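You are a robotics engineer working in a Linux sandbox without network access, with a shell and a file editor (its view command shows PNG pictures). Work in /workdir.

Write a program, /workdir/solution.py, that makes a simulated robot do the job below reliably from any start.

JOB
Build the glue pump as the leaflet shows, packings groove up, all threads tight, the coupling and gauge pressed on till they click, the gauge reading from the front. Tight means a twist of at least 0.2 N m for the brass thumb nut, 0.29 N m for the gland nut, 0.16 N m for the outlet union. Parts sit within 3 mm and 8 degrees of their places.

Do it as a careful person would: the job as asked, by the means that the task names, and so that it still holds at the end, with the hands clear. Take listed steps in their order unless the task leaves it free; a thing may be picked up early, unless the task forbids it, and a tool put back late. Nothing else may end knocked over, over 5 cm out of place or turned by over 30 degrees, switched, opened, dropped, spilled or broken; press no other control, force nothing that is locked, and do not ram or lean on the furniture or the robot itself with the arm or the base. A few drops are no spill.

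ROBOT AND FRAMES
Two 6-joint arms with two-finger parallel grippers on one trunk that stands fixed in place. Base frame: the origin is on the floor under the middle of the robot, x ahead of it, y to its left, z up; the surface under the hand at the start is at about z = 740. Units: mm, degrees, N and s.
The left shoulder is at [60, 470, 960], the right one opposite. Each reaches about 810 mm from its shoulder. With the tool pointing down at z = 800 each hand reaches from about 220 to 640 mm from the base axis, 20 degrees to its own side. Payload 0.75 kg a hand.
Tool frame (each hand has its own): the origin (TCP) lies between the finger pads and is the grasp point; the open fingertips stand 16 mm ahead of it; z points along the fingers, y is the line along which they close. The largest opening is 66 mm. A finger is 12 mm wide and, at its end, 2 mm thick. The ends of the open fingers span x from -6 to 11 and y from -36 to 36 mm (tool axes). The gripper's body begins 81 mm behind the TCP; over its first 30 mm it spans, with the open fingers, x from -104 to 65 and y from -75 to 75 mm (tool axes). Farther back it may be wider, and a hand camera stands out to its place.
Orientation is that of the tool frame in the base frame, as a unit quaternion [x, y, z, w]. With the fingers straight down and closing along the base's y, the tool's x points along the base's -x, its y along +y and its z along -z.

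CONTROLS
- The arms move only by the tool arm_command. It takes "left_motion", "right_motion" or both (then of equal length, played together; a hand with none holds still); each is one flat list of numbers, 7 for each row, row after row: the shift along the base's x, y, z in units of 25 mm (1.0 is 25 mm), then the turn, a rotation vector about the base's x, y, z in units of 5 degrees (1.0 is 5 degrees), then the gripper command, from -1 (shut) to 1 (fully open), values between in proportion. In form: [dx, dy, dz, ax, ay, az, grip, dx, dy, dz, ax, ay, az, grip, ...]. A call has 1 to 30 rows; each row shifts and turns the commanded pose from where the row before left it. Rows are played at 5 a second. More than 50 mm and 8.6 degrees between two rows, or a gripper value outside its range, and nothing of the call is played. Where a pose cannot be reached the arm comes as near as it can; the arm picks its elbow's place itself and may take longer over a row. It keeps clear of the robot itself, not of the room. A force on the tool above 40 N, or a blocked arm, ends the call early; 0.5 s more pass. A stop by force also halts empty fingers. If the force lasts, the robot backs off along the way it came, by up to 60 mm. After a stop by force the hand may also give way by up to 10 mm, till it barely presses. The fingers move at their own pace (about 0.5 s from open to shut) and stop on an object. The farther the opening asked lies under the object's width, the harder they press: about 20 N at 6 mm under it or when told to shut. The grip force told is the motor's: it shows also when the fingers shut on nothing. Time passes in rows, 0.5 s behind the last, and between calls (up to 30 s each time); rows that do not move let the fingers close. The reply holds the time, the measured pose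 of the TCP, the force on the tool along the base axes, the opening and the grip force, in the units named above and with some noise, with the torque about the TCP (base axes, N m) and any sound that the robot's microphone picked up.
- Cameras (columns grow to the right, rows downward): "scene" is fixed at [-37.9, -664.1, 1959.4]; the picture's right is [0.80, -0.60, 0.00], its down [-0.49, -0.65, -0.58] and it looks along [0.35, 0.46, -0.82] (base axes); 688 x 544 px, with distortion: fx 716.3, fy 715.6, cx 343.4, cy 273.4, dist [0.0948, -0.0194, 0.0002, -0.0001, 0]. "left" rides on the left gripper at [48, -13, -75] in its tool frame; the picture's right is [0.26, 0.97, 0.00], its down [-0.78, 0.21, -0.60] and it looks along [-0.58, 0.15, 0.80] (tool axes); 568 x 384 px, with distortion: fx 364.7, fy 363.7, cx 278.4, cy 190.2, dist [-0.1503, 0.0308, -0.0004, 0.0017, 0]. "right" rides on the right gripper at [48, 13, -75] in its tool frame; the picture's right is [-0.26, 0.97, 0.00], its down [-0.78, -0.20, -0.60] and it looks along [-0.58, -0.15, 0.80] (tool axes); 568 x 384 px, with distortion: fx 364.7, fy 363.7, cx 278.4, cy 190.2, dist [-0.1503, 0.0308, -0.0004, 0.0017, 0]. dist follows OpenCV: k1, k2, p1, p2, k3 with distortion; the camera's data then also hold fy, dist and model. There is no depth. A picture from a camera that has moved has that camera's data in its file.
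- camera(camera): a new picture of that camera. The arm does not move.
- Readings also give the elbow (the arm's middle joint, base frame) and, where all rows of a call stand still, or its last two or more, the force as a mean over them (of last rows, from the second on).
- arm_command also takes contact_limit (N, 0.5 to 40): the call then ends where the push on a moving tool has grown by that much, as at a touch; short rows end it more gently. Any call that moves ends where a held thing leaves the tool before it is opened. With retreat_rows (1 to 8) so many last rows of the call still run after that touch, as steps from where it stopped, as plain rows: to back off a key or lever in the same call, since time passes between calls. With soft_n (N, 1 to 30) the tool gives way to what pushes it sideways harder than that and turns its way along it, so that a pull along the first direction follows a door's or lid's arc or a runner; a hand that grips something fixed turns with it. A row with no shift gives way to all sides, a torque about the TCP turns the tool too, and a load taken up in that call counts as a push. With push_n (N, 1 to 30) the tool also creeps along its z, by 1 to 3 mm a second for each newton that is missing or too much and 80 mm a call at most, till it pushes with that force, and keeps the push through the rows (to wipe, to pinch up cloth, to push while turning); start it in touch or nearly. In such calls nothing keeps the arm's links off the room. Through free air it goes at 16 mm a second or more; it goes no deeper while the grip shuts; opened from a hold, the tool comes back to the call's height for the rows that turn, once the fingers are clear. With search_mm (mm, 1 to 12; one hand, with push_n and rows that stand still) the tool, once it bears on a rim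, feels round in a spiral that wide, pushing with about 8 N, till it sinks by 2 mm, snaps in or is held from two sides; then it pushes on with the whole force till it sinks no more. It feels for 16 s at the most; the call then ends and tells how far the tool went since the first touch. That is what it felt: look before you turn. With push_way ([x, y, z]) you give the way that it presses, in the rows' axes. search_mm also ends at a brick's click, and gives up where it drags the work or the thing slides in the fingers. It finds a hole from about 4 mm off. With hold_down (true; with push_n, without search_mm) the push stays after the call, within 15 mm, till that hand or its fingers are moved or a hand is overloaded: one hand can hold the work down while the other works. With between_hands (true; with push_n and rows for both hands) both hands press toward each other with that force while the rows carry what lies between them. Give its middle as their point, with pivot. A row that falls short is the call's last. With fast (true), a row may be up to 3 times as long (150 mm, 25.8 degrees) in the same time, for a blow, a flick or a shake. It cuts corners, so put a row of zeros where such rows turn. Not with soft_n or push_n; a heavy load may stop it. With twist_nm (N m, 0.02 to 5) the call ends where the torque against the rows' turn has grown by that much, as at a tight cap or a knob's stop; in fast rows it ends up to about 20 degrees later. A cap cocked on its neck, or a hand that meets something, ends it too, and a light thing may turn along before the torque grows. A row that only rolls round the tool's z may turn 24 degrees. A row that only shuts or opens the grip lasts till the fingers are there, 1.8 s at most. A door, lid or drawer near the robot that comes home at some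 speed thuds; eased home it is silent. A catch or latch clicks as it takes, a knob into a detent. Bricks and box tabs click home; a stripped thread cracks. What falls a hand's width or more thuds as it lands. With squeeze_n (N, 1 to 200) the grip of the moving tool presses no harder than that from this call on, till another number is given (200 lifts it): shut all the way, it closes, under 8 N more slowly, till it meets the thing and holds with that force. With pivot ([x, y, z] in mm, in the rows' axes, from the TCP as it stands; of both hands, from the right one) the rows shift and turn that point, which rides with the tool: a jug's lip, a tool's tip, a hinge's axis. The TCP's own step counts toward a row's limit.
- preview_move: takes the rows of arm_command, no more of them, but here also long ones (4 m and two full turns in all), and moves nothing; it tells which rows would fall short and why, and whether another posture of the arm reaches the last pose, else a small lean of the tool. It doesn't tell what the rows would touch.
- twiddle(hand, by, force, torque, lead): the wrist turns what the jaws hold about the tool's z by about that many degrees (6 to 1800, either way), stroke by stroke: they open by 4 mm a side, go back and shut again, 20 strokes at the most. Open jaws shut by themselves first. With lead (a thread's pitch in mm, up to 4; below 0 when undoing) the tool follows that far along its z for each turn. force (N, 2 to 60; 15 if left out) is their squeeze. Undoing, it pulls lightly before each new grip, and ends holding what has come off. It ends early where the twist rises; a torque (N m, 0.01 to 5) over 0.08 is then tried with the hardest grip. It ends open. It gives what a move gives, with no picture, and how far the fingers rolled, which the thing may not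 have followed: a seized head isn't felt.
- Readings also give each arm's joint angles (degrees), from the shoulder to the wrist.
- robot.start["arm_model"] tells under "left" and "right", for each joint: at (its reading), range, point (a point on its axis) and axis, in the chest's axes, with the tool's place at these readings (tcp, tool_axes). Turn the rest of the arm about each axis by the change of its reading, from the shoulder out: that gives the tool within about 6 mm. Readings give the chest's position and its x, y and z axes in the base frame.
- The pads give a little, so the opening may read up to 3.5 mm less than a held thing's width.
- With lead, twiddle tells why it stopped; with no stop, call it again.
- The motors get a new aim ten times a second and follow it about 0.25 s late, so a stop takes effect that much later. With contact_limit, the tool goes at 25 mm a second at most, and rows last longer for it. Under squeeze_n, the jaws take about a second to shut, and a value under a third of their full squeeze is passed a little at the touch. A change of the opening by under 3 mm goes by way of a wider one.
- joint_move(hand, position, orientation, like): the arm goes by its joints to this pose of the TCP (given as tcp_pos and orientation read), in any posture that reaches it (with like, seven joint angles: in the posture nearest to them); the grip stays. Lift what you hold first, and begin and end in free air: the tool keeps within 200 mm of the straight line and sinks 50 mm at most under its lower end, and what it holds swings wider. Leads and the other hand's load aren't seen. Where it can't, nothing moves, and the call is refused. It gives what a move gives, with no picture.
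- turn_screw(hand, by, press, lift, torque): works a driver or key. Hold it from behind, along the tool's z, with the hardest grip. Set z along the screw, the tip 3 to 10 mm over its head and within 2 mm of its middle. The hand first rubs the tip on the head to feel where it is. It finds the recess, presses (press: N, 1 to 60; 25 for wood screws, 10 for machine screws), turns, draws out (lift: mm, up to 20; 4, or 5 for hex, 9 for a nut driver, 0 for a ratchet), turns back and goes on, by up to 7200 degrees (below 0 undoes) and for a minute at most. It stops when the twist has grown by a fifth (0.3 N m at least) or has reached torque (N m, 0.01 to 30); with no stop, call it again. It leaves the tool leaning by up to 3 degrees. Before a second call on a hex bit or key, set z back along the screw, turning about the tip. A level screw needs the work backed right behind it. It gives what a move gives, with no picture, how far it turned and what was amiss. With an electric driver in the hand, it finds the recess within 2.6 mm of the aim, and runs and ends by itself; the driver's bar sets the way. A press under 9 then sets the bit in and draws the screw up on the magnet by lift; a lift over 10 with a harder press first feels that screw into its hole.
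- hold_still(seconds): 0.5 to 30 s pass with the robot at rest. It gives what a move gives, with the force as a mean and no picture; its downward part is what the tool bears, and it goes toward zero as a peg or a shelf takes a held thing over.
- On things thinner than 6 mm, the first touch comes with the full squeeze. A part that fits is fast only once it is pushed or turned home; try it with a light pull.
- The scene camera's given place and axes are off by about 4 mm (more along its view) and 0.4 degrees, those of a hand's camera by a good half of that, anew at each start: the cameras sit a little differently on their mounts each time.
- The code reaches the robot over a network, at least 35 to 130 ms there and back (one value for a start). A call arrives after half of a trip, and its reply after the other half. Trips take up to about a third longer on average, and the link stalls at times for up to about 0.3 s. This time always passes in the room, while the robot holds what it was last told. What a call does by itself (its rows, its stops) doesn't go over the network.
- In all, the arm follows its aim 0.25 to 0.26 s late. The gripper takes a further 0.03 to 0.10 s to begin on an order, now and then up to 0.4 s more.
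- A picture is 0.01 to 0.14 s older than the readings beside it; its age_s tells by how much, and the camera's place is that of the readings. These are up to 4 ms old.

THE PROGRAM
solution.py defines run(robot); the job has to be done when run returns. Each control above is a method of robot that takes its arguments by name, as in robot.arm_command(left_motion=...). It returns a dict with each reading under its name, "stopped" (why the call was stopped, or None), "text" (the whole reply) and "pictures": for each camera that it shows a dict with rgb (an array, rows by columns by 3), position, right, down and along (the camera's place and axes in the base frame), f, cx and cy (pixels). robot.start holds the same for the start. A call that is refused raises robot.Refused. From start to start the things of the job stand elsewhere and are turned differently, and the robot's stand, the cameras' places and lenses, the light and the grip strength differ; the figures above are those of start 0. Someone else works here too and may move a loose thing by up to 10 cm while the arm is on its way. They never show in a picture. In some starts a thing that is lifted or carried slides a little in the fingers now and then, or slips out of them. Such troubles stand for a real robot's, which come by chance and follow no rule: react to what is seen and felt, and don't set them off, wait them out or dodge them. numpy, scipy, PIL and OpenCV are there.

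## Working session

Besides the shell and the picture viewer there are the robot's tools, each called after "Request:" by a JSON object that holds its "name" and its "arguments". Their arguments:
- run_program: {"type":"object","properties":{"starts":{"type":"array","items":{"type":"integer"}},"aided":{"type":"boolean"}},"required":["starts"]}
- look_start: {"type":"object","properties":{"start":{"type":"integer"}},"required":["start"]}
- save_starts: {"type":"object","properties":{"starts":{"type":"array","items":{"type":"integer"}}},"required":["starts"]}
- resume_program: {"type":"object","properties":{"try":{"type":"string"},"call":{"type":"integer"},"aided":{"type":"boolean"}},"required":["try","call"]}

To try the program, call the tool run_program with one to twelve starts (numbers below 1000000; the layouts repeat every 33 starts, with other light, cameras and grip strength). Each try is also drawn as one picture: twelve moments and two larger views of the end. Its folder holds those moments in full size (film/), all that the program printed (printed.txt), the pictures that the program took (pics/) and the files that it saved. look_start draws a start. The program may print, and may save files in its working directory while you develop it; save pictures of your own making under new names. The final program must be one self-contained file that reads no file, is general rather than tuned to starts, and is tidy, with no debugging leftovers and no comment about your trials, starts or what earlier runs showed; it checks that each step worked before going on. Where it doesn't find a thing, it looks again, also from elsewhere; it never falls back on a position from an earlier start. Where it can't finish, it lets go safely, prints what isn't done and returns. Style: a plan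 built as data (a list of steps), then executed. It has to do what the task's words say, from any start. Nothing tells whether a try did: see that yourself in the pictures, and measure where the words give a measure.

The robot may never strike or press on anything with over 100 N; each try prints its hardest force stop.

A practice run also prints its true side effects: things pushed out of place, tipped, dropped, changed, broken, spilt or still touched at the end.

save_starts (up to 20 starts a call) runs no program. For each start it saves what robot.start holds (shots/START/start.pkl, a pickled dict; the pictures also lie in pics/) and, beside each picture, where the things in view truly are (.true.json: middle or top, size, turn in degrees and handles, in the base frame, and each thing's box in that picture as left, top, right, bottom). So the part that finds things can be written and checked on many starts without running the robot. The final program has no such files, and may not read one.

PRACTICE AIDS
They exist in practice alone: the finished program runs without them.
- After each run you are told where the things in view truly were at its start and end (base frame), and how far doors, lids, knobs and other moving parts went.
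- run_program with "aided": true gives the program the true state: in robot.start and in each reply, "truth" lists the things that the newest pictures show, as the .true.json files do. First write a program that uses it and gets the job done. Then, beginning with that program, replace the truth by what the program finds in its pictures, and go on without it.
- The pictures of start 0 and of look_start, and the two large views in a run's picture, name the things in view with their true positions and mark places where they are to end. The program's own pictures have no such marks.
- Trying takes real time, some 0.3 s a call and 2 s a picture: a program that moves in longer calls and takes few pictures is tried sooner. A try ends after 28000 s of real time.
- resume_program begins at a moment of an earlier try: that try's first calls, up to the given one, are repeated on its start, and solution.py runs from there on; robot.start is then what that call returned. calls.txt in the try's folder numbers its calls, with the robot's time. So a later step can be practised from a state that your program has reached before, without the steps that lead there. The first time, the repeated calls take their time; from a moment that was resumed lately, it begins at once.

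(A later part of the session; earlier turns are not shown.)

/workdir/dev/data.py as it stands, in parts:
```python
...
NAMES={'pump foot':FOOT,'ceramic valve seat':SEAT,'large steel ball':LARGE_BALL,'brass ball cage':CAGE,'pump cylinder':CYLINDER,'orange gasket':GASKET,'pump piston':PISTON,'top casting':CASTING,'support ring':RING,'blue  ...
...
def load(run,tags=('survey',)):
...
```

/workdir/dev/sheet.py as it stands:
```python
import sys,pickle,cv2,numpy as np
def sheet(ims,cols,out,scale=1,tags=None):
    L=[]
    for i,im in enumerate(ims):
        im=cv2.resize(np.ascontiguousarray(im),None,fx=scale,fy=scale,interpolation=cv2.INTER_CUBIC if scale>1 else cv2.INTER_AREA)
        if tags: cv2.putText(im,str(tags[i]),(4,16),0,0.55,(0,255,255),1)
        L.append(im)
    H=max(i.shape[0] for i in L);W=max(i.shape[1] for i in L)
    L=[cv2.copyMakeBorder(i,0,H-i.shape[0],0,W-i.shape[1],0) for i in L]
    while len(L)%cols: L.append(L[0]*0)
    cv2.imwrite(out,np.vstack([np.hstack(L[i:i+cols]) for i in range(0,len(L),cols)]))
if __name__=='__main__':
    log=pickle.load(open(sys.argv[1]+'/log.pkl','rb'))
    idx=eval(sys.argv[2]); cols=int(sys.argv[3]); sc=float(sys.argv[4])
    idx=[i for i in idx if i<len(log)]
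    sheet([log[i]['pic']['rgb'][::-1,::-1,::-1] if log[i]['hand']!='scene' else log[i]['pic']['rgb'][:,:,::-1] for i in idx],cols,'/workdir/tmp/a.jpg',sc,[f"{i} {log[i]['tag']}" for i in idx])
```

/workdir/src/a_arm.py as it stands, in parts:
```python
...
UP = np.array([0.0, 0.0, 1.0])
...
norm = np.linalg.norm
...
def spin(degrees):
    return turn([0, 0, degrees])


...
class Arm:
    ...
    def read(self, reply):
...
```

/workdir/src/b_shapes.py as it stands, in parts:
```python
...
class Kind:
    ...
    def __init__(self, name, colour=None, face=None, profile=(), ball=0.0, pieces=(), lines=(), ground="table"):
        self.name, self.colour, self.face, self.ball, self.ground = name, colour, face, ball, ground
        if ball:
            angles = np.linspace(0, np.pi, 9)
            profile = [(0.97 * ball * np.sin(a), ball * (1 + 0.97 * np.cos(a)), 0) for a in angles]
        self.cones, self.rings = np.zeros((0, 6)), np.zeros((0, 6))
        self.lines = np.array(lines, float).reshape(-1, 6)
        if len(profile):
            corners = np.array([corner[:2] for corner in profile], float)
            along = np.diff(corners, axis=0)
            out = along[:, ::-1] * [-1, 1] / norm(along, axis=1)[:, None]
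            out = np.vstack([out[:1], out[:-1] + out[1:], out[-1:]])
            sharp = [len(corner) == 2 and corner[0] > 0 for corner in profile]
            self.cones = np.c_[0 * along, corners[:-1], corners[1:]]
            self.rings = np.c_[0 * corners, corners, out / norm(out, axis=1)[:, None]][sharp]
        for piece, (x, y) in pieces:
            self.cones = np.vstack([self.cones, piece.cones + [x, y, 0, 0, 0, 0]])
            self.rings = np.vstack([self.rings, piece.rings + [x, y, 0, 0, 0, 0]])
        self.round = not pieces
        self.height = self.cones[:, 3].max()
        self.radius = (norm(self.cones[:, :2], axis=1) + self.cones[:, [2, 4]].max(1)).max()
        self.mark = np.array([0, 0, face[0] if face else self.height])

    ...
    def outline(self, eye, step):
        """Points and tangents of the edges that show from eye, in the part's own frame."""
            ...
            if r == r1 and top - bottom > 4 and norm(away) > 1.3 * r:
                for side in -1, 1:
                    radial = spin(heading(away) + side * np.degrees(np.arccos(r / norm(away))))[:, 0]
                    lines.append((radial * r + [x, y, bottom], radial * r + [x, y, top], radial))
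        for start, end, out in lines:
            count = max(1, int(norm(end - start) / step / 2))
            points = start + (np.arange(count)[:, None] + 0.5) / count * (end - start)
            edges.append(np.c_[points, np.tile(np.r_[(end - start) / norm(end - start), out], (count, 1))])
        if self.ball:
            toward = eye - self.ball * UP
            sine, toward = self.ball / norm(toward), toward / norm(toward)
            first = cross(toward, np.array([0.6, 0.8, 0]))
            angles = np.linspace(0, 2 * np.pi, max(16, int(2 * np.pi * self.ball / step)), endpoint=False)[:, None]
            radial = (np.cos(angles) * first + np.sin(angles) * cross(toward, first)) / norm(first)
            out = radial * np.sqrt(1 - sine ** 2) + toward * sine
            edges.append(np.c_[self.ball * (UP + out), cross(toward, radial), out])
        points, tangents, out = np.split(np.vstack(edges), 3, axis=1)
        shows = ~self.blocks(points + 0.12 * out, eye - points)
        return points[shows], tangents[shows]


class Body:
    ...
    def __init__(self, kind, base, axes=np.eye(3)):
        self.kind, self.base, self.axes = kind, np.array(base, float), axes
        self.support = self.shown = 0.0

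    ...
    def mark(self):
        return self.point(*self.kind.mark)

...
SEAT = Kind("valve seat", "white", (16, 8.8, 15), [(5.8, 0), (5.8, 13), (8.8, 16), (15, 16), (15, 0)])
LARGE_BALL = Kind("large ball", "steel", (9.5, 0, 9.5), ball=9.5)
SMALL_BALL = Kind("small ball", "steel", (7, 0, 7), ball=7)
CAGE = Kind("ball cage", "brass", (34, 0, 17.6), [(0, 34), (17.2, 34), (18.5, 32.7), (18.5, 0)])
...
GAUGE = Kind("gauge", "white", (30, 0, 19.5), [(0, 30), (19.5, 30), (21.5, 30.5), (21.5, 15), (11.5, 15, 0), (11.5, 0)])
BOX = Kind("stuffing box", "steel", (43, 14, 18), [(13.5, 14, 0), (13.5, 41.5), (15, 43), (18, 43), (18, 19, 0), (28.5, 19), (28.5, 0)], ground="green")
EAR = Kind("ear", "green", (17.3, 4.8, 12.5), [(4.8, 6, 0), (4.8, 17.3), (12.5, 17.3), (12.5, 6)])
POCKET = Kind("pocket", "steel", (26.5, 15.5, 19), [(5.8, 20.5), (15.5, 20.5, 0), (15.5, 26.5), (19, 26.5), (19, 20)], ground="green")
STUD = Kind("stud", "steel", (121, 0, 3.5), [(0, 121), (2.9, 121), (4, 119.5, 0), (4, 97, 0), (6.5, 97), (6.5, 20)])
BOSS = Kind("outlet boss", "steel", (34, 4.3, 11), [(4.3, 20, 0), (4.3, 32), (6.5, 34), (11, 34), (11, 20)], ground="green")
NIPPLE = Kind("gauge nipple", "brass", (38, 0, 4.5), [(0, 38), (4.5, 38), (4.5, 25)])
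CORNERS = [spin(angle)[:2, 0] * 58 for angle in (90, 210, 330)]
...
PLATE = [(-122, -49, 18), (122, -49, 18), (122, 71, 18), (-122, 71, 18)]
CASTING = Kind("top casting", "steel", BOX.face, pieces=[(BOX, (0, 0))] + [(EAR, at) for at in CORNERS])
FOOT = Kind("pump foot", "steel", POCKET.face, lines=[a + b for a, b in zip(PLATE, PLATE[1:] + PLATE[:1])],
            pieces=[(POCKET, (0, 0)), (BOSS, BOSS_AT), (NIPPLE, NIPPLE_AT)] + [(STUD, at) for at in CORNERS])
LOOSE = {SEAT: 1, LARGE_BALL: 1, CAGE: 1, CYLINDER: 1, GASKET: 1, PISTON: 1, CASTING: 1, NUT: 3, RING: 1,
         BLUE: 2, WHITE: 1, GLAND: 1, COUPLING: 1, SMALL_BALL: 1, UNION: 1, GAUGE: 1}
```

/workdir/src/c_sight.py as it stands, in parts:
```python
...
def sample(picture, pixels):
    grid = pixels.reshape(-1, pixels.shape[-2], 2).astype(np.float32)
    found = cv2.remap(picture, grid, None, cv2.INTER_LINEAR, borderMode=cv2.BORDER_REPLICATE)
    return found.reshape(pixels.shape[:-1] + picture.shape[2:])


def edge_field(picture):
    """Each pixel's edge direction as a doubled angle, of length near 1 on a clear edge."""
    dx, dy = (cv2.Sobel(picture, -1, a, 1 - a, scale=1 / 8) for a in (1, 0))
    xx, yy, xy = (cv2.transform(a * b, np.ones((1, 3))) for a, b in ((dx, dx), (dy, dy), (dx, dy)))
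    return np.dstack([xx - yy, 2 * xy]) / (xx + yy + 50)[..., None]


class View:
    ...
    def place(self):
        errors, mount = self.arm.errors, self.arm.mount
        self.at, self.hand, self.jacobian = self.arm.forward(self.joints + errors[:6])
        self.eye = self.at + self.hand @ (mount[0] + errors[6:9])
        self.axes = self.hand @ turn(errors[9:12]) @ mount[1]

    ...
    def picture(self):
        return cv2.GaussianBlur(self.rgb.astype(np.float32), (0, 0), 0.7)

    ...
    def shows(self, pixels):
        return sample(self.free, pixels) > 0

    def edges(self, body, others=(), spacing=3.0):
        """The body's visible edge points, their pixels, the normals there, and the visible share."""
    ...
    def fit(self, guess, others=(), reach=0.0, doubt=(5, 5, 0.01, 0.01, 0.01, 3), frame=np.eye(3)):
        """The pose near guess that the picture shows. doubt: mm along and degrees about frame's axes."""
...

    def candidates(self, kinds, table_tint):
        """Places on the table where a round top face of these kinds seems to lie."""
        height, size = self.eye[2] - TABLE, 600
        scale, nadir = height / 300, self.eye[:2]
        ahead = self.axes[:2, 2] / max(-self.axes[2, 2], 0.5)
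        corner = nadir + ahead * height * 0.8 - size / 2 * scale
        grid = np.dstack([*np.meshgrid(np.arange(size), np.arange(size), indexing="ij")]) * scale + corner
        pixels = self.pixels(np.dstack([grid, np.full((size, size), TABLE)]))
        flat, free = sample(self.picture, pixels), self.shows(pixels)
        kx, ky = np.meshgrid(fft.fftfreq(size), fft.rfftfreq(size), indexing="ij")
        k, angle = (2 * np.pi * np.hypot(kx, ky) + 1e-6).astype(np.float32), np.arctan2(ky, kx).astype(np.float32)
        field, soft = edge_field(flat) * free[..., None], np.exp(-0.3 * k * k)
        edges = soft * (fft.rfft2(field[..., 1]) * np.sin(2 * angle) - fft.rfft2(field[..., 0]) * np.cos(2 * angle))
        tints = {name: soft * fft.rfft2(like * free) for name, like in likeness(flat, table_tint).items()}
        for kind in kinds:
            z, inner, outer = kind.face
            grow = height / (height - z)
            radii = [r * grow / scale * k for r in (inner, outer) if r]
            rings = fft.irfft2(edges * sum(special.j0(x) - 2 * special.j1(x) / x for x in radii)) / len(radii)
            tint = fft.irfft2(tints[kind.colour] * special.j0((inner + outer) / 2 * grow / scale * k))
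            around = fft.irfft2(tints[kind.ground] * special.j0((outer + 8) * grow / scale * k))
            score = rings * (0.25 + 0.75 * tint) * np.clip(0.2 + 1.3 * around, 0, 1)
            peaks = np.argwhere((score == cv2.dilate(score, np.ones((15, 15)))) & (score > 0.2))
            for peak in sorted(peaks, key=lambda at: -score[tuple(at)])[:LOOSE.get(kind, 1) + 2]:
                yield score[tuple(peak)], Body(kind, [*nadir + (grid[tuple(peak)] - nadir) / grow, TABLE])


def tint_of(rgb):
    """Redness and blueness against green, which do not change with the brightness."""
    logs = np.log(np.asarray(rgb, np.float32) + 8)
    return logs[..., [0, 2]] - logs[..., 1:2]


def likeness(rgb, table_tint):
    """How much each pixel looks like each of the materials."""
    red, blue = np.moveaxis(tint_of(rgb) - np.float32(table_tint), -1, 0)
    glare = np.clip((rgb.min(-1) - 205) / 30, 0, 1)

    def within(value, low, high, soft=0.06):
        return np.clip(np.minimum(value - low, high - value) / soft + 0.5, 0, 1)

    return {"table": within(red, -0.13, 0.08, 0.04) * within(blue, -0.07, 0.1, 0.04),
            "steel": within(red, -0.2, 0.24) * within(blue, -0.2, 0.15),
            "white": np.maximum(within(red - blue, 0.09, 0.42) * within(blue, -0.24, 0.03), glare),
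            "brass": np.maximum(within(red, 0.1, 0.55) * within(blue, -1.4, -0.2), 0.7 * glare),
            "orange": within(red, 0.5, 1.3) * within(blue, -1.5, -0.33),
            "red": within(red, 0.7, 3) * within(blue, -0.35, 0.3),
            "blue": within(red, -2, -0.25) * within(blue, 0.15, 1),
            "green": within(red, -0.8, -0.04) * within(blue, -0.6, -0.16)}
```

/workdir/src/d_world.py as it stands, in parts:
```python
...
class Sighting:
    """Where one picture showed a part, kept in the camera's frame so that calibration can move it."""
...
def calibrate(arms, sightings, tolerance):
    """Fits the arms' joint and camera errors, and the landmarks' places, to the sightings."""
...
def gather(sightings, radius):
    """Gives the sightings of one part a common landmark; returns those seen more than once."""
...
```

View /workdir/tmp/a.jpg

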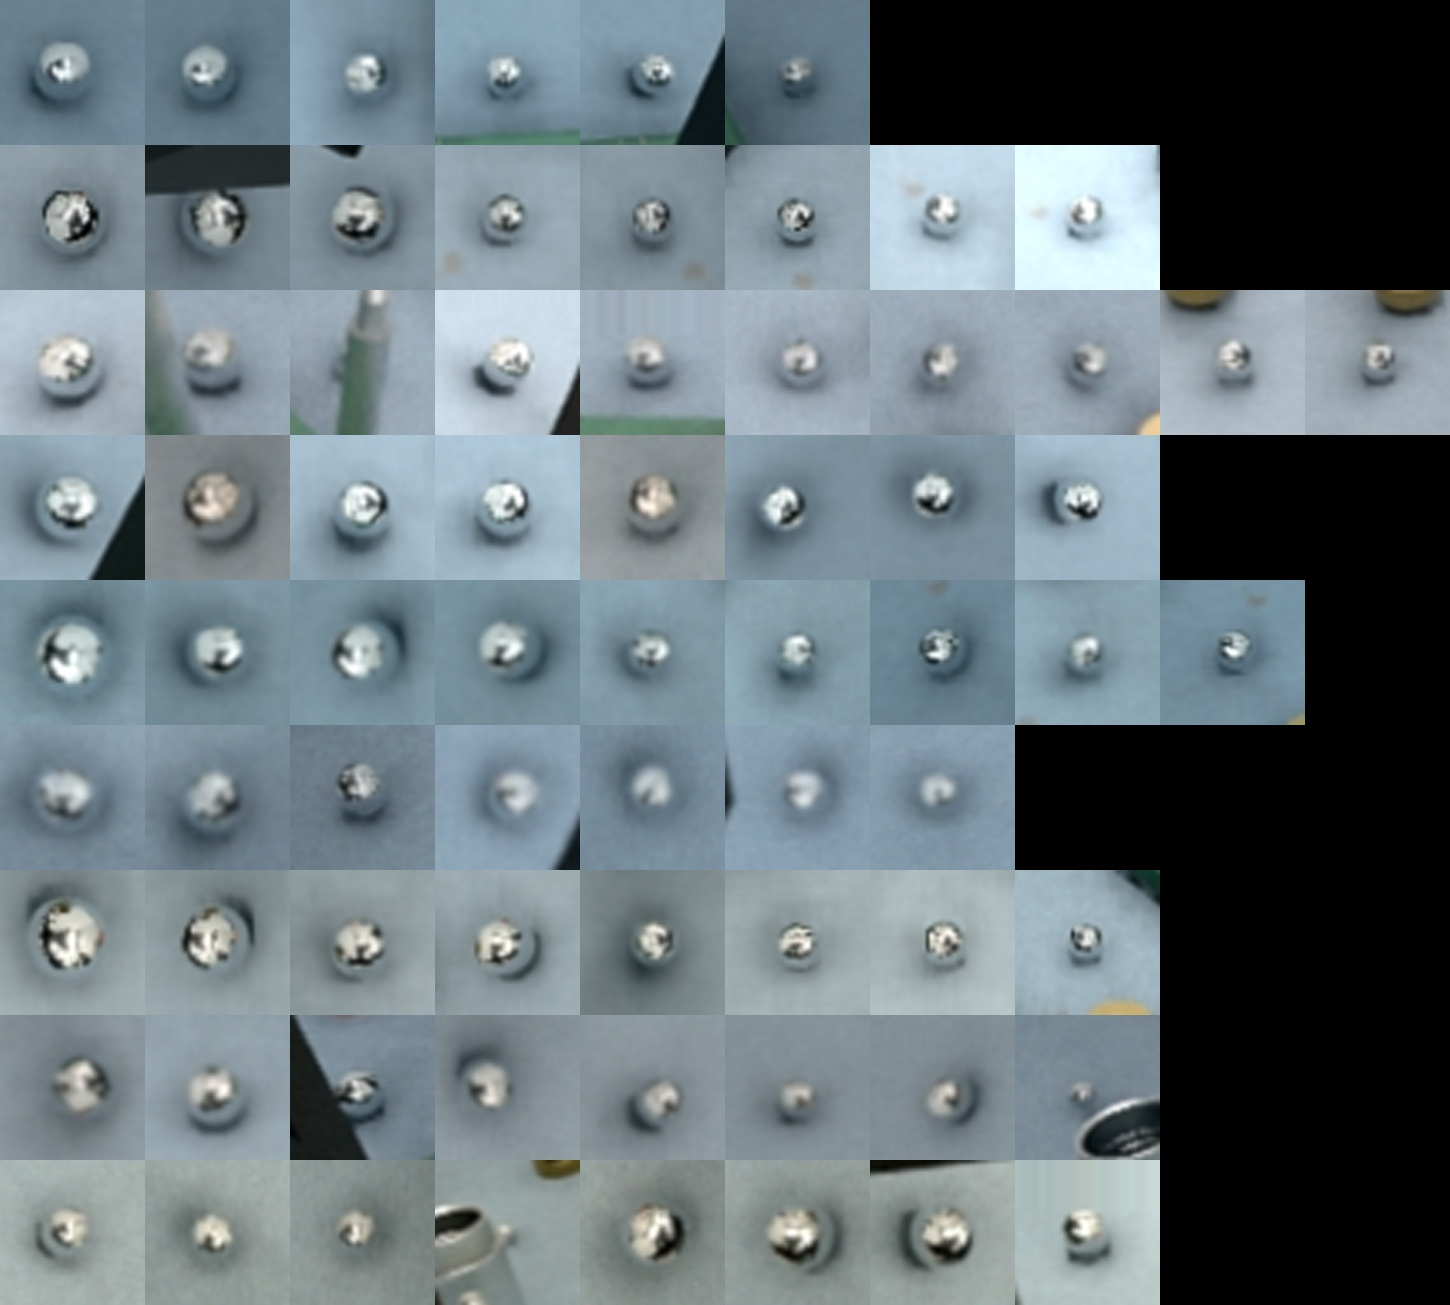

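```bash
cd /workdir && python3 - <<'E'
s=open('src/b_shapes.py').read()
old=s[s.index("        if self.ball:\n            toward"):s.index("        points, tangents, out = np.split")]
new='''        if self.ball:
            # What shows of a polished ball is the mirrored horizon.
            toward = (eye - self.ball * UP) / norm(eye - self.ball * UP)
            angles = np.linspace(0, 2 * np.pi, max(20, int(5 * self.ball / step)), endpoint=False)
            out = toward + np.c_[np.cos(angles), np.sin(angles), 0 * angles]
            out /= norm(out, axis=1)[:, None]
            along = np.roll(out, 1, 0) - np.roll(out, -1, 0)
            edges.append(np.c_[self.ball * (UP + out), along / norm(along, axis=1)[:, None], out])
'''
s=s.replace(old,new)
s=s.replace('"steel", (9.5, 0, 9.5), ball=9.5','"steel", (13, 0, 6.8), ball=9.5').replace('"steel", (7, 0, 7), ball=7','"steel", (9.6, 0, 5), ball=7')
s=s.replace("self.round = not pieces","self.pieces = pieces").replace('pieces=[(BOX, (0, 0))] + [(EAR, at) for at in CORNERS])','pieces=[(BOX, (0, 0))] + [(EAR, at) for at in CORNERS], ground="green")')
s=s.replace("[(STUD, at) for at in CORNERS])","[(STUD, at) for at in CORNERS], ground=\"green\")")
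s=s.replace("(28.5, 19), (28.5, 0)], ground=\"green\")","(28.5, 19), (28.5, 0)])").replace("(19, 26.5), (19, 20)], ground=\"green\")","(19, 26.5), (19, 20)])").replace("(11, 34), (11, 20)], ground=\"green\")","(11, 34), (11, 20)])")
open('src/b_shapes.py','w').write(s)
s=open('src/c_sight.py').read()
s=s.replace("def candidates(self, kinds, table_tint):","def candidates(self, kinds):").replace("likeness(flat, table_tint)","likeness(flat, self.table_colour())")
s=s.replace('''    def candidates(self''','''    def table_colour(self):
        """The table is the bluest large surface in a picture."""
        colours = cv2.blur(self.rgb, (5, 5))[::4, ::4][self.free[::4, ::4] > 0]
        colours = colours[colours[:, 1] > 55]
        if len(colours) < 100:
            return np.array([130, 150, 165])
        blueness = tint_of(colours) @ [-1, 1] - abs(tint_of(colours).sum(1) + 0.07) / 2
        return np.median(colours[abs(blueness - np.percentile(blueness, 85)) < 0.05], 0)

    def turned_to_fit(self, body):
        """How well each heading, in steps of one degree, lays the body's edges on the picture's."""
        points, tangents = body.kind.outline(UP * 1e4, 4.0)
        spins = np.array([spin(angle).T for angle in range(360)])
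        pixels = self.pixels(body.base + points @ spins)
        x, y = np.moveaxis(self.pixels(body.base + (points + 0.1 * tangents) @ spins) - pixels, -1, 0)
        field = sample(cv2.GaussianBlur(edge_field(self.picture), (0, 0), 1.5), pixels)
        agreement = (field[..., 0] * (y * y - x * x) - field[..., 1] * 2 * x * y) / (x * x + y * y + 1e-9)
        return ((agreement - 0.1) * self.shows(pixels)).mean(1)

    def candidates(self''')
s=s.replace("def likeness(rgb, table_tint):","def likeness(rgb, table):").replace("np.float32(table_tint)","tint_of(table)")
s=s.replace('''            "steel":''','''            "black": within(rgb[..., 1] / np.float32(table[1]), -1, 0.55) * within(blue, -0.15, 0.2),
            "steel":''')
open('src/c_sight.py','w').write(s)
E
cat > tmp/t2.py <<'E'
import sys; sys.path[:0]=['dev','tmp']
from data import *
import os
KINDS=[*LOOSE,FOOT]
def detect(v):
    B=[]
    for s,b in v.candidates(KINDS):
        if s<.25: continue
        k=b.kind
        if k.pieces: b.kind=k.pieces[0][0]
        b=v.fit(b,reach=2,doubt=(5,5,4,1,1,1)); b.kind=k; B.append((s*b.support,b))
    B.sort(key=lambda b:-b[0]); K=[];S=[]
    for m,b in B:
        if m>.1 and all(norm(v.pixels(b.mark())-v.pixels(k.mark()))>(12 if k.kind.ball else .8*k.kind.face[2]*365/norm(k.mark()-v.eye)+4) for k in K): K.append(b); S.append(Sighting(v,b,m))
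    return S
def boot(run,tags=('survey',)):
    A,V,T=load(run,tags); arms=list(A.values()); S=[s for v in V for s in detect(v)]
    for rad,tol in((30,15),(20,6),(10,3),(5,2)):
        K=gather([s for s in S if s.merit>.25 and not s.kind.ball],rad); N=calibrate(arms,K,tol)
    return A,V,T,S,K,N
if __name__=='__main__':
  for run in sys.argv[1:]:
    t0=time.time(); A,V,T,S,K,N=boot('014_start'+run); print('==',run,len(S),len(K),round(time.time()-t0,1),'med miss',np.median([norm(s.miss) for s in K]).round(2))
    L=list({id(s.landmark):s.landmark for s in K}.values())
    d=[min((l.base[:2]-t['centre'][:2] for t in T if NAMES.get(t['name']) is l.kind),key=norm,default=np.array([99,99])) for l in L]; off=np.median([x for x in d if norm(x)<12],0)
    used=set(); out=[]
    for t in T:
        k=NAMES.get(t['name'])
        if not k: continue
        near=[s for s in S if norm(s.place()[:2]-off-t['centre'][:2])<(20 if k.pieces else 8)]; used|=set(near)
        g=[s.merit for s in near if s.kind is k]; w=[f'{s.kind.name[:6]}{s.merit*100:.0f}' for s in near if s.kind is not k]
        if sum(g)<1 or w: out.append(f"{k.name[:7]} {[round(100*x) for x in g]} {w or ''}")
    print('; '.join(out)); print('FP',[f'{s.kind.name[:6]}{s.merit*100:.0f}' for s in S if s not in used and s.merit>.2])
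E
(python3 tmp/t2.py 19 16 5 9 14 > tmp/o1 & python3 tmp/t2.py 25 26 28 32 > tmp/o2; wait); cat tmp/o1 tmp/o2
```

```text
== 19 108 63 15.9 med miss 0.43
cylinde [18, 60] ; support [66, 60, 61] ['large 71', 'thumb 14']; small b [36, 38] ['large 16']
FP ['small 58', 'gauge46', 'small 42', 'large 32', 'white 21', 'small 53', 'small 50', 'small 37', 'large 36', 'large 34', 'white 23', 'small 49', 'small 46', 'outlet38', 'small 48', 'small 45', 'outlet37', 'small 82', 'small 36', 'small 56', 'large 39', 'large 23', 'small 66', 'pump f64', 'small 44', 'large 41', 'small 29', 'gasket21', 'large 44', 'small 36', 'gauge33', 'outlet39', 'coupli39', 'gauge34', 'outlet33', 'coupli53']
== 16 118 55 16.2 med miss 0.46
ball ca [58, 51, 58] ['piston15']; top cas [33, 36] ; support [68] ['large 68', 'large 82']; blue pa [45, 52] ['large 59', 'large 58']; white p [] ['small 56', 'small 62', 'large 35']; small b [38, 34, 34, 27] ['large 30']
FP ['large 59', 'small 52', 'small 50', 'small 45', 'small 52', 'small 28', 'small 30', 'small 38', 'small 42', 'small 58', 'small 26', 'small 50', 'small 44', 'small 40', 'large 30', 'small 39', 'small 37', 'outlet34', 'outlet39', 'small 45', 'gauge22', 'gauge21']
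== 5 123 53 16.4 med miss 0.57
large b [47] ; top cas [45, 26, 35] ['large 24']; white p [] ['large 55', 'small 78', 'small 55', 'small 59', 'small 48', 'large 61', 'large 51']; small b [] ; valve s [48, 47] ['outlet25', 'small 64']; outlet  [32] ['large 27']; gauge [30, 25, 40] 
FP ['small 54', 'white 25', 'large 32', 'small 30', 'small 40', 'large 33', 'white 29', 'small 34', 'small 22', 'small 59', 'small 34', 'small 29', 'small 26', 'small 45', 'piston28', 'small 23', 'small 20', 'piston55', 'small 32', 'small 23', 'large 28', 'large 22', 'small 55']
== 9 105 61 15.4 med miss 0.56
large b [47, 40, 38, 43] ['small 42', 'small 38']; cylinde [27, 24, 40] ; top cas [37] ; white p [63, 75] ['small 55']; blue pa [41, 46] ['large 49']; small b [43, 42] ['large 36']
FP ['small 56', 'small 39', 'small 38', 'gland 66', 'outlet45', 'small 45', 'small 40', 'gland 71', 'outlet52', 'small 37', 'large 28', 'small 50', 'large 24', 'small 36', 'ball c30', 'top ca36', 'small 27', 'gland 67', 'outlet41', 'gauge26', 'gland 65', 'small 65', 'coupli34', 'gauge27', 'gland 75', 'outlet60', 'gauge39', 'coupli38']
== 14 120 57 14.3 med miss 0.64
large b [47, 41] ['small 31']; piston [39, 30] ; top cas [28] ; support [57, 70] ['large 77', 'large 66']; white p [] ['small 59', 'large 58', 'large 67', 'small 25']
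FP ['small 49', 'gauge44', 'small 40', 'white 21', 'gland 60', 'small 54', 'large 34', 'large 33', 'small 26', 'gland 64', 'large 51', 'small 31', 'large 25', 'small 22', 'small 34', 'white 26', 'small 46', 'small 36', 'large 41', 'pump f24', 'small 27', 'large 25', 'outlet21', 'gland 55', 'large 24', 'gland 79', 'coupli56', 'small 22', 'gland 77', 'small 22', 'small 21', 'coupli54', 'gauge26', 'large 88', 'coupli29', 'gauge24', 'outlet22', 'large 83', 'large 56', 'gauge49', 'small 30', 'gauge33', 'outlet29']
== 25 120 63 16.3 med miss 0.56
large b [28, 26] ['small 38']; ball ca [49, 46, 52] ['suppor15']; piston [32, 37, 22] ; top cas [30] ['pump f33']; support [33, 60, 57, 64] ['large 71', 'large 88']; white p [68] ['small 48', 'small 51', 'large 53', 'large 62', 'large 56']; outlet  [40, 37, 31, 35] ['large 27', 'small 15']
FP ['small 58', 'gauge41', 'small 36', 'small 32', 'large 25', 'small 49', 'small 37', 'large 34', 'coupli22', 'small 35', 'coupli24', 'small 35', 'small 20', 'large 42', 'small 27', 'small 24', 'large 41', 'small 37', 'small 33', 'large 22', 'small 22', 'small 39', 'gauge34', 'gauge49', 'gauge37']
== 26 109 62 15.8 med miss 0.5
valve s [57, 54, 53] ['white 13']; cylinde [44, 50] ; support [72, 55, 66] ['large 87']; small b [41, 34] ['large 32']
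FP ['small 60', 'small 55', 'small 41', 'gauge40', 'white 21', 'small 53', 'outlet43', 'large 29', 'white 24', 'small 49', 'small 30', 'outlet38', 'white 22', 'small 77', 'small 43', 'small 23', 'gauge38', 'small 57', 'outlet64', 'coupli54', 'gauge51', 'small 28', 'small 21', 'small 22']
== 28 111 55 15.8 med miss 0.77
large b [33, 26] ; cylinde [52, 24] ; top cas [] ['pump f21']
FP ['small 66', 'small 62', 'large 40', 'small 39', 'cylind22', 'small 40', 'large 39', 'small 28', 'small 40', 'small 26', 'small 20', 'small 82', 'small 45', 'small 49', 'small 50', 'small 42', 'pump f34', 'ball c25', 'top ca38', 'small 31', 'small 27', 'large 27', 'small 26', 'coupli47', 'small 32', 'small 23', 'coupli62', 'small 24', 'gauge26', 'small 21', 'gauge47', 'outlet40', 'outlet44', 'outlet49']
== 32 121 61 16.2 med miss 0.39
valve s [71, 63] ['small 43']; ball ca [52, 55, 58] ['suppor18']; top cas [45, 44] ['pump f14']; support [66, 54, 21, 54, 56] ['large 65']; blue pa [51, 47, 50, 50, 53] ['large 57']; white p [44, 78] ['small 79', 'small 71']; blue pa [40, 18, 52] ['large 51']; outlet  [36] ['large 25', 'small 12']
FP ['small 66', 'large 35', 'gauge23', 'small 53', 'small 37', 'gauge22', 'gauge37', 'white 25', 'small 30', 'gauge27', 'small 69', 'small 70', 'small 23', 'small 25', 'gauge37', 'small 43', 'gauge31', 'gauge26', 'small 37', 'gauge24', 'small 38', 'small 63', 'small 56']
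```

```bash
cd /workdir && python3 - <<'E'
s=open('src/b_shapes.py').read()
s=s.replace('ball", "steel"','ball", "bright"')
open('src/b_shapes.py','w').write(s)
s=open('src/c_sight.py').read()
s=s.replace('''    glare = np.clip''','''    light = rgb[..., 1] / np.float32(table[1])
    glare = np.clip''')
s=s.replace('''within(blue, -0.07, 0.1, 0.04),''','''within(blue, -0.07, 0.1, 0.04) * within(light, 0.5, 9),''').replace("within(rgb[..., 1] / np.float32(table[1]), -1, 0.55)","within(light, -1, 0.55)")
s=s.replace('''            "steel":''','''            "bright": within(light / (cv2.medianBlur(rgb[..., 1].astype(np.uint8), 31) + 1.0) * table[1], 1.08, 9, 0.15)
            * within(blue, -0.3, 0.1),
            "steel":''')
s=s.replace("(0.25 + 0.75 * tint) * np.clip(0.2 + 1.3 * around, 0, 1)","(0.15 + 0.85 * tint) * np.clip(around / (0.85 if kind.ball else 0.6) + 0.1, 0, 1)")
s=s.replace("self.kind","self.kind").replace("LOOSE.get(kind, 1) + 2]","LOOSE.get(kind, 1) + 3]")
open('src/c_sight.py','w').write(s)
s=open('tmp/t2.py').read()
s=s.replace("B.sort(key=lambda b:-b[0])","B.sort(key=lambda b:-b[0]*(.3 if b[1].kind.ball else 1))")
s=s[:s.index("if __name__")]+'''if __name__=='__main__':
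  for run in sys.argv[1:]:
    t0=time.time(); A,V,T,S,K,N=boot('014_start'+run); print('==',run,len(S),len(K),round(time.time()-t0,1),'med miss',np.median([norm(s.miss) for s in K]).round(2))
    G=gather(S+[copy.copy(s) for s in S],5); L={}
    for s in G: L.setdefault(s.landmark,[]).append(s.merit/2)
    out=[]
    for k in KINDS:
        m=sorted([(sum(v),l) for l,v in L.items() if l.kind is k],key=lambda x:-x[0]); n=LOOSE.get(k,1)
        def ok(l):
            t=[t for t in T if NAMES.get(t['name']) is k]
            return '' if len(t)<n or min(norm(l.base[:2]-t['centre'][:2]) for t in t)<20 else '!'
        out.append(k.name[:7]+' '+','.join(f'{x*100:.0f}{ok(l)}' for x,l in m[:n])+'|'+','.join(f'{x*100:.0f}' for x,l in m[n:n+1]))
    print('; '.join(out))
'''
open('tmp/t2.py','w').write(s.replace("import os","import os,copy"))
E
(python3 tmp/t2.py 19 16 5 9 14 > tmp/o1 & python3 tmp/t2.py 25 26 28 32 > tmp/o2; wait); cat tmp/o1 tmp/o2
```

```text
== 19 101 68 14.8 med miss 0.41
valve s 176|; large b 112|; ball ca 104|11; cylinde 80|; gasket 227|; piston 114|; top cas 158|; thumb n 408,381,227|; support 274|; blue pa 235,176|; white p 189|45; gland n 336|; couplin 95|; small b 136|82; outlet  303|12; gauge 132|; pump fo 277|71
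== 16 97 62 15.7 med miss 0.52
valve s 209|17; large b 90|; ball ca 167|; cylinde 113|; gasket 245|; piston 117|15; top cas 70|; thumb n 366,354,237|27; support 155|37; blue pa 211,152|; white p 76|39; gland n 412|; couplin 26|14; small b 58!|52; outlet  74|14; gauge 42|18; pump fo 605|
== 5 103 65 16.5 med miss 0.69
valve s 95|24; large b 37|23; ball ca 113|16; cylinde 106|; gasket 238|; piston 116|55; top cas 111|; thumb n 236,204,162|16; support 403|; blue pa 185,154|; white p 251|31; gland n 206|; couplin 108|10; small b 54!|49; outlet  112|50; gauge 113|12; pump fo 309|
== 9 94 65 16.0 med miss 0.54
valve s 192|; large b 101|19; ball ca 145|11; cylinde 91|; gasket 260|; piston 195|; top cas 79!|; thumb n 250,222,186|10; support 403|; blue pa 169,131|; white p 190|; gland n 343|; couplin 88|; small b 80!|67; outlet  270|25; gauge 89|12; pump fo 228|
== 14 107 68 16.5 med miss 0.75
valve s 228|; large b 79|36; ball ca 163|12; cylinde 100|; gasket 204|13; piston 68|; top cas |; thumb n 488,338,231|; support 346|; blue pa 206,123|; white p 222|38; gland n 335|; couplin 139|; small b 96|49; outlet  80|22; gauge 177|; pump fo 295|30
== 25 102 72 15.1 med miss 0.56
valve s 200|; large b 18!|10; ball ca 147|; cylinde 143|; gasket 168|; piston 91|; top cas 32|; thumb n 375,340,109|; support 348|15; blue pa 190,159|; white p 274|; gland n 496|; couplin 140|24; small b 160|107; outlet  202|14; gauge 160|; pump fo 182|35
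== 26 98 65 15.7 med miss 0.49
valve s 163|; large b 80|13; ball ca 189|; cylinde 95|; gasket 317|; piston 115|; top cas 153|; thumb n 319,318,126|10; support 248|; blue pa 257,195|; white p 194|45; gland n 202|; couplin 70|11; small b 77!|60; outlet  235|19; gauge 129|15; pump fo 304|16
== 28 90 56 15.9 med miss 0.78
valve s 117|; large b 39|; ball ca 180|12; cylinde 92|22; gasket 167|; piston 128|; top cas 41!|; thumb n 330,209,103|; support 197|; blue pa 174,128|; white p 127|29; gland n 294|; couplin 109|17; small b 118|82; outlet  132|22; gauge 93|16; pump fo 374|37
== 32 105 70 16.0 med miss 0.4
valve s 159|; large b 71|10; ball ca 166|10; cylinde 209|; gasket 197|; piston 120|13; top cas 48|; thumb n 369,303,270|20; support 247|19; blue pa 301,162|; white p 206|44; gland n 141|; couplin 165|; small b 85|70; outlet  215|14; gauge 228|12; pump fo 254|49
```

```bash
cd /workdir && cat > tmp/t4.py <<'E'
import sys; sys.path[:0]=['dev','tmp']
from t2 import *
ims=[];tags=[]
for run in sys.argv[1:]:
    A,V,T,S,K,N=boot('014_start'+run); pickle.dump([a.errors for a in A.values()],open(f'tmp/err_{run}.pkl','wb'))
    for s in S:
        if s.kind.ball and s.merit>.2 and min(norm(s.place()[:2]-t['centre'][:2]) for t in T if NAMES.get(t['name']) is s.kind)>9:
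            v=s.view; p=v.pixels(v.eye+s.ray()); ims.append(cv2.getRectSubPix(np.ascontiguousarray(v.rgb[:,:,::-1]),(80,80),tuple(p.astype(float)))[::-1,::-1]); tags.append(f'{run} {s.kind.name[:5]} {s.merit:.2f}')
    for t in T:
        if 'casting' in t['name']:
            c=np.array(t['centre'],float); n=0
            for v in sorted(V,key=lambda v:norm(v.eye-c)):
                p=v.pixels(c)
                if v.shows(p[None])[0] and n<3: n+=1; ims.append(cv2.resize(cv2.getRectSubPix(np.ascontiguousarray(v.rgb[:,:,::-1]),(160,160),tuple(p.astype(float)))[::-1,::-1],(80,80),interpolation=cv2.INTER_AREA)); tags.append(f'{run} '+' '.join(f'{s.merit:.2f}' for s in S if s.view is v and s.kind is CASTING))
sheet(ims,10,'tmp/a.jpg',2,tags)
E
python3 tmp/t4.py 16 14 25 5
```

```text
(no output)
```

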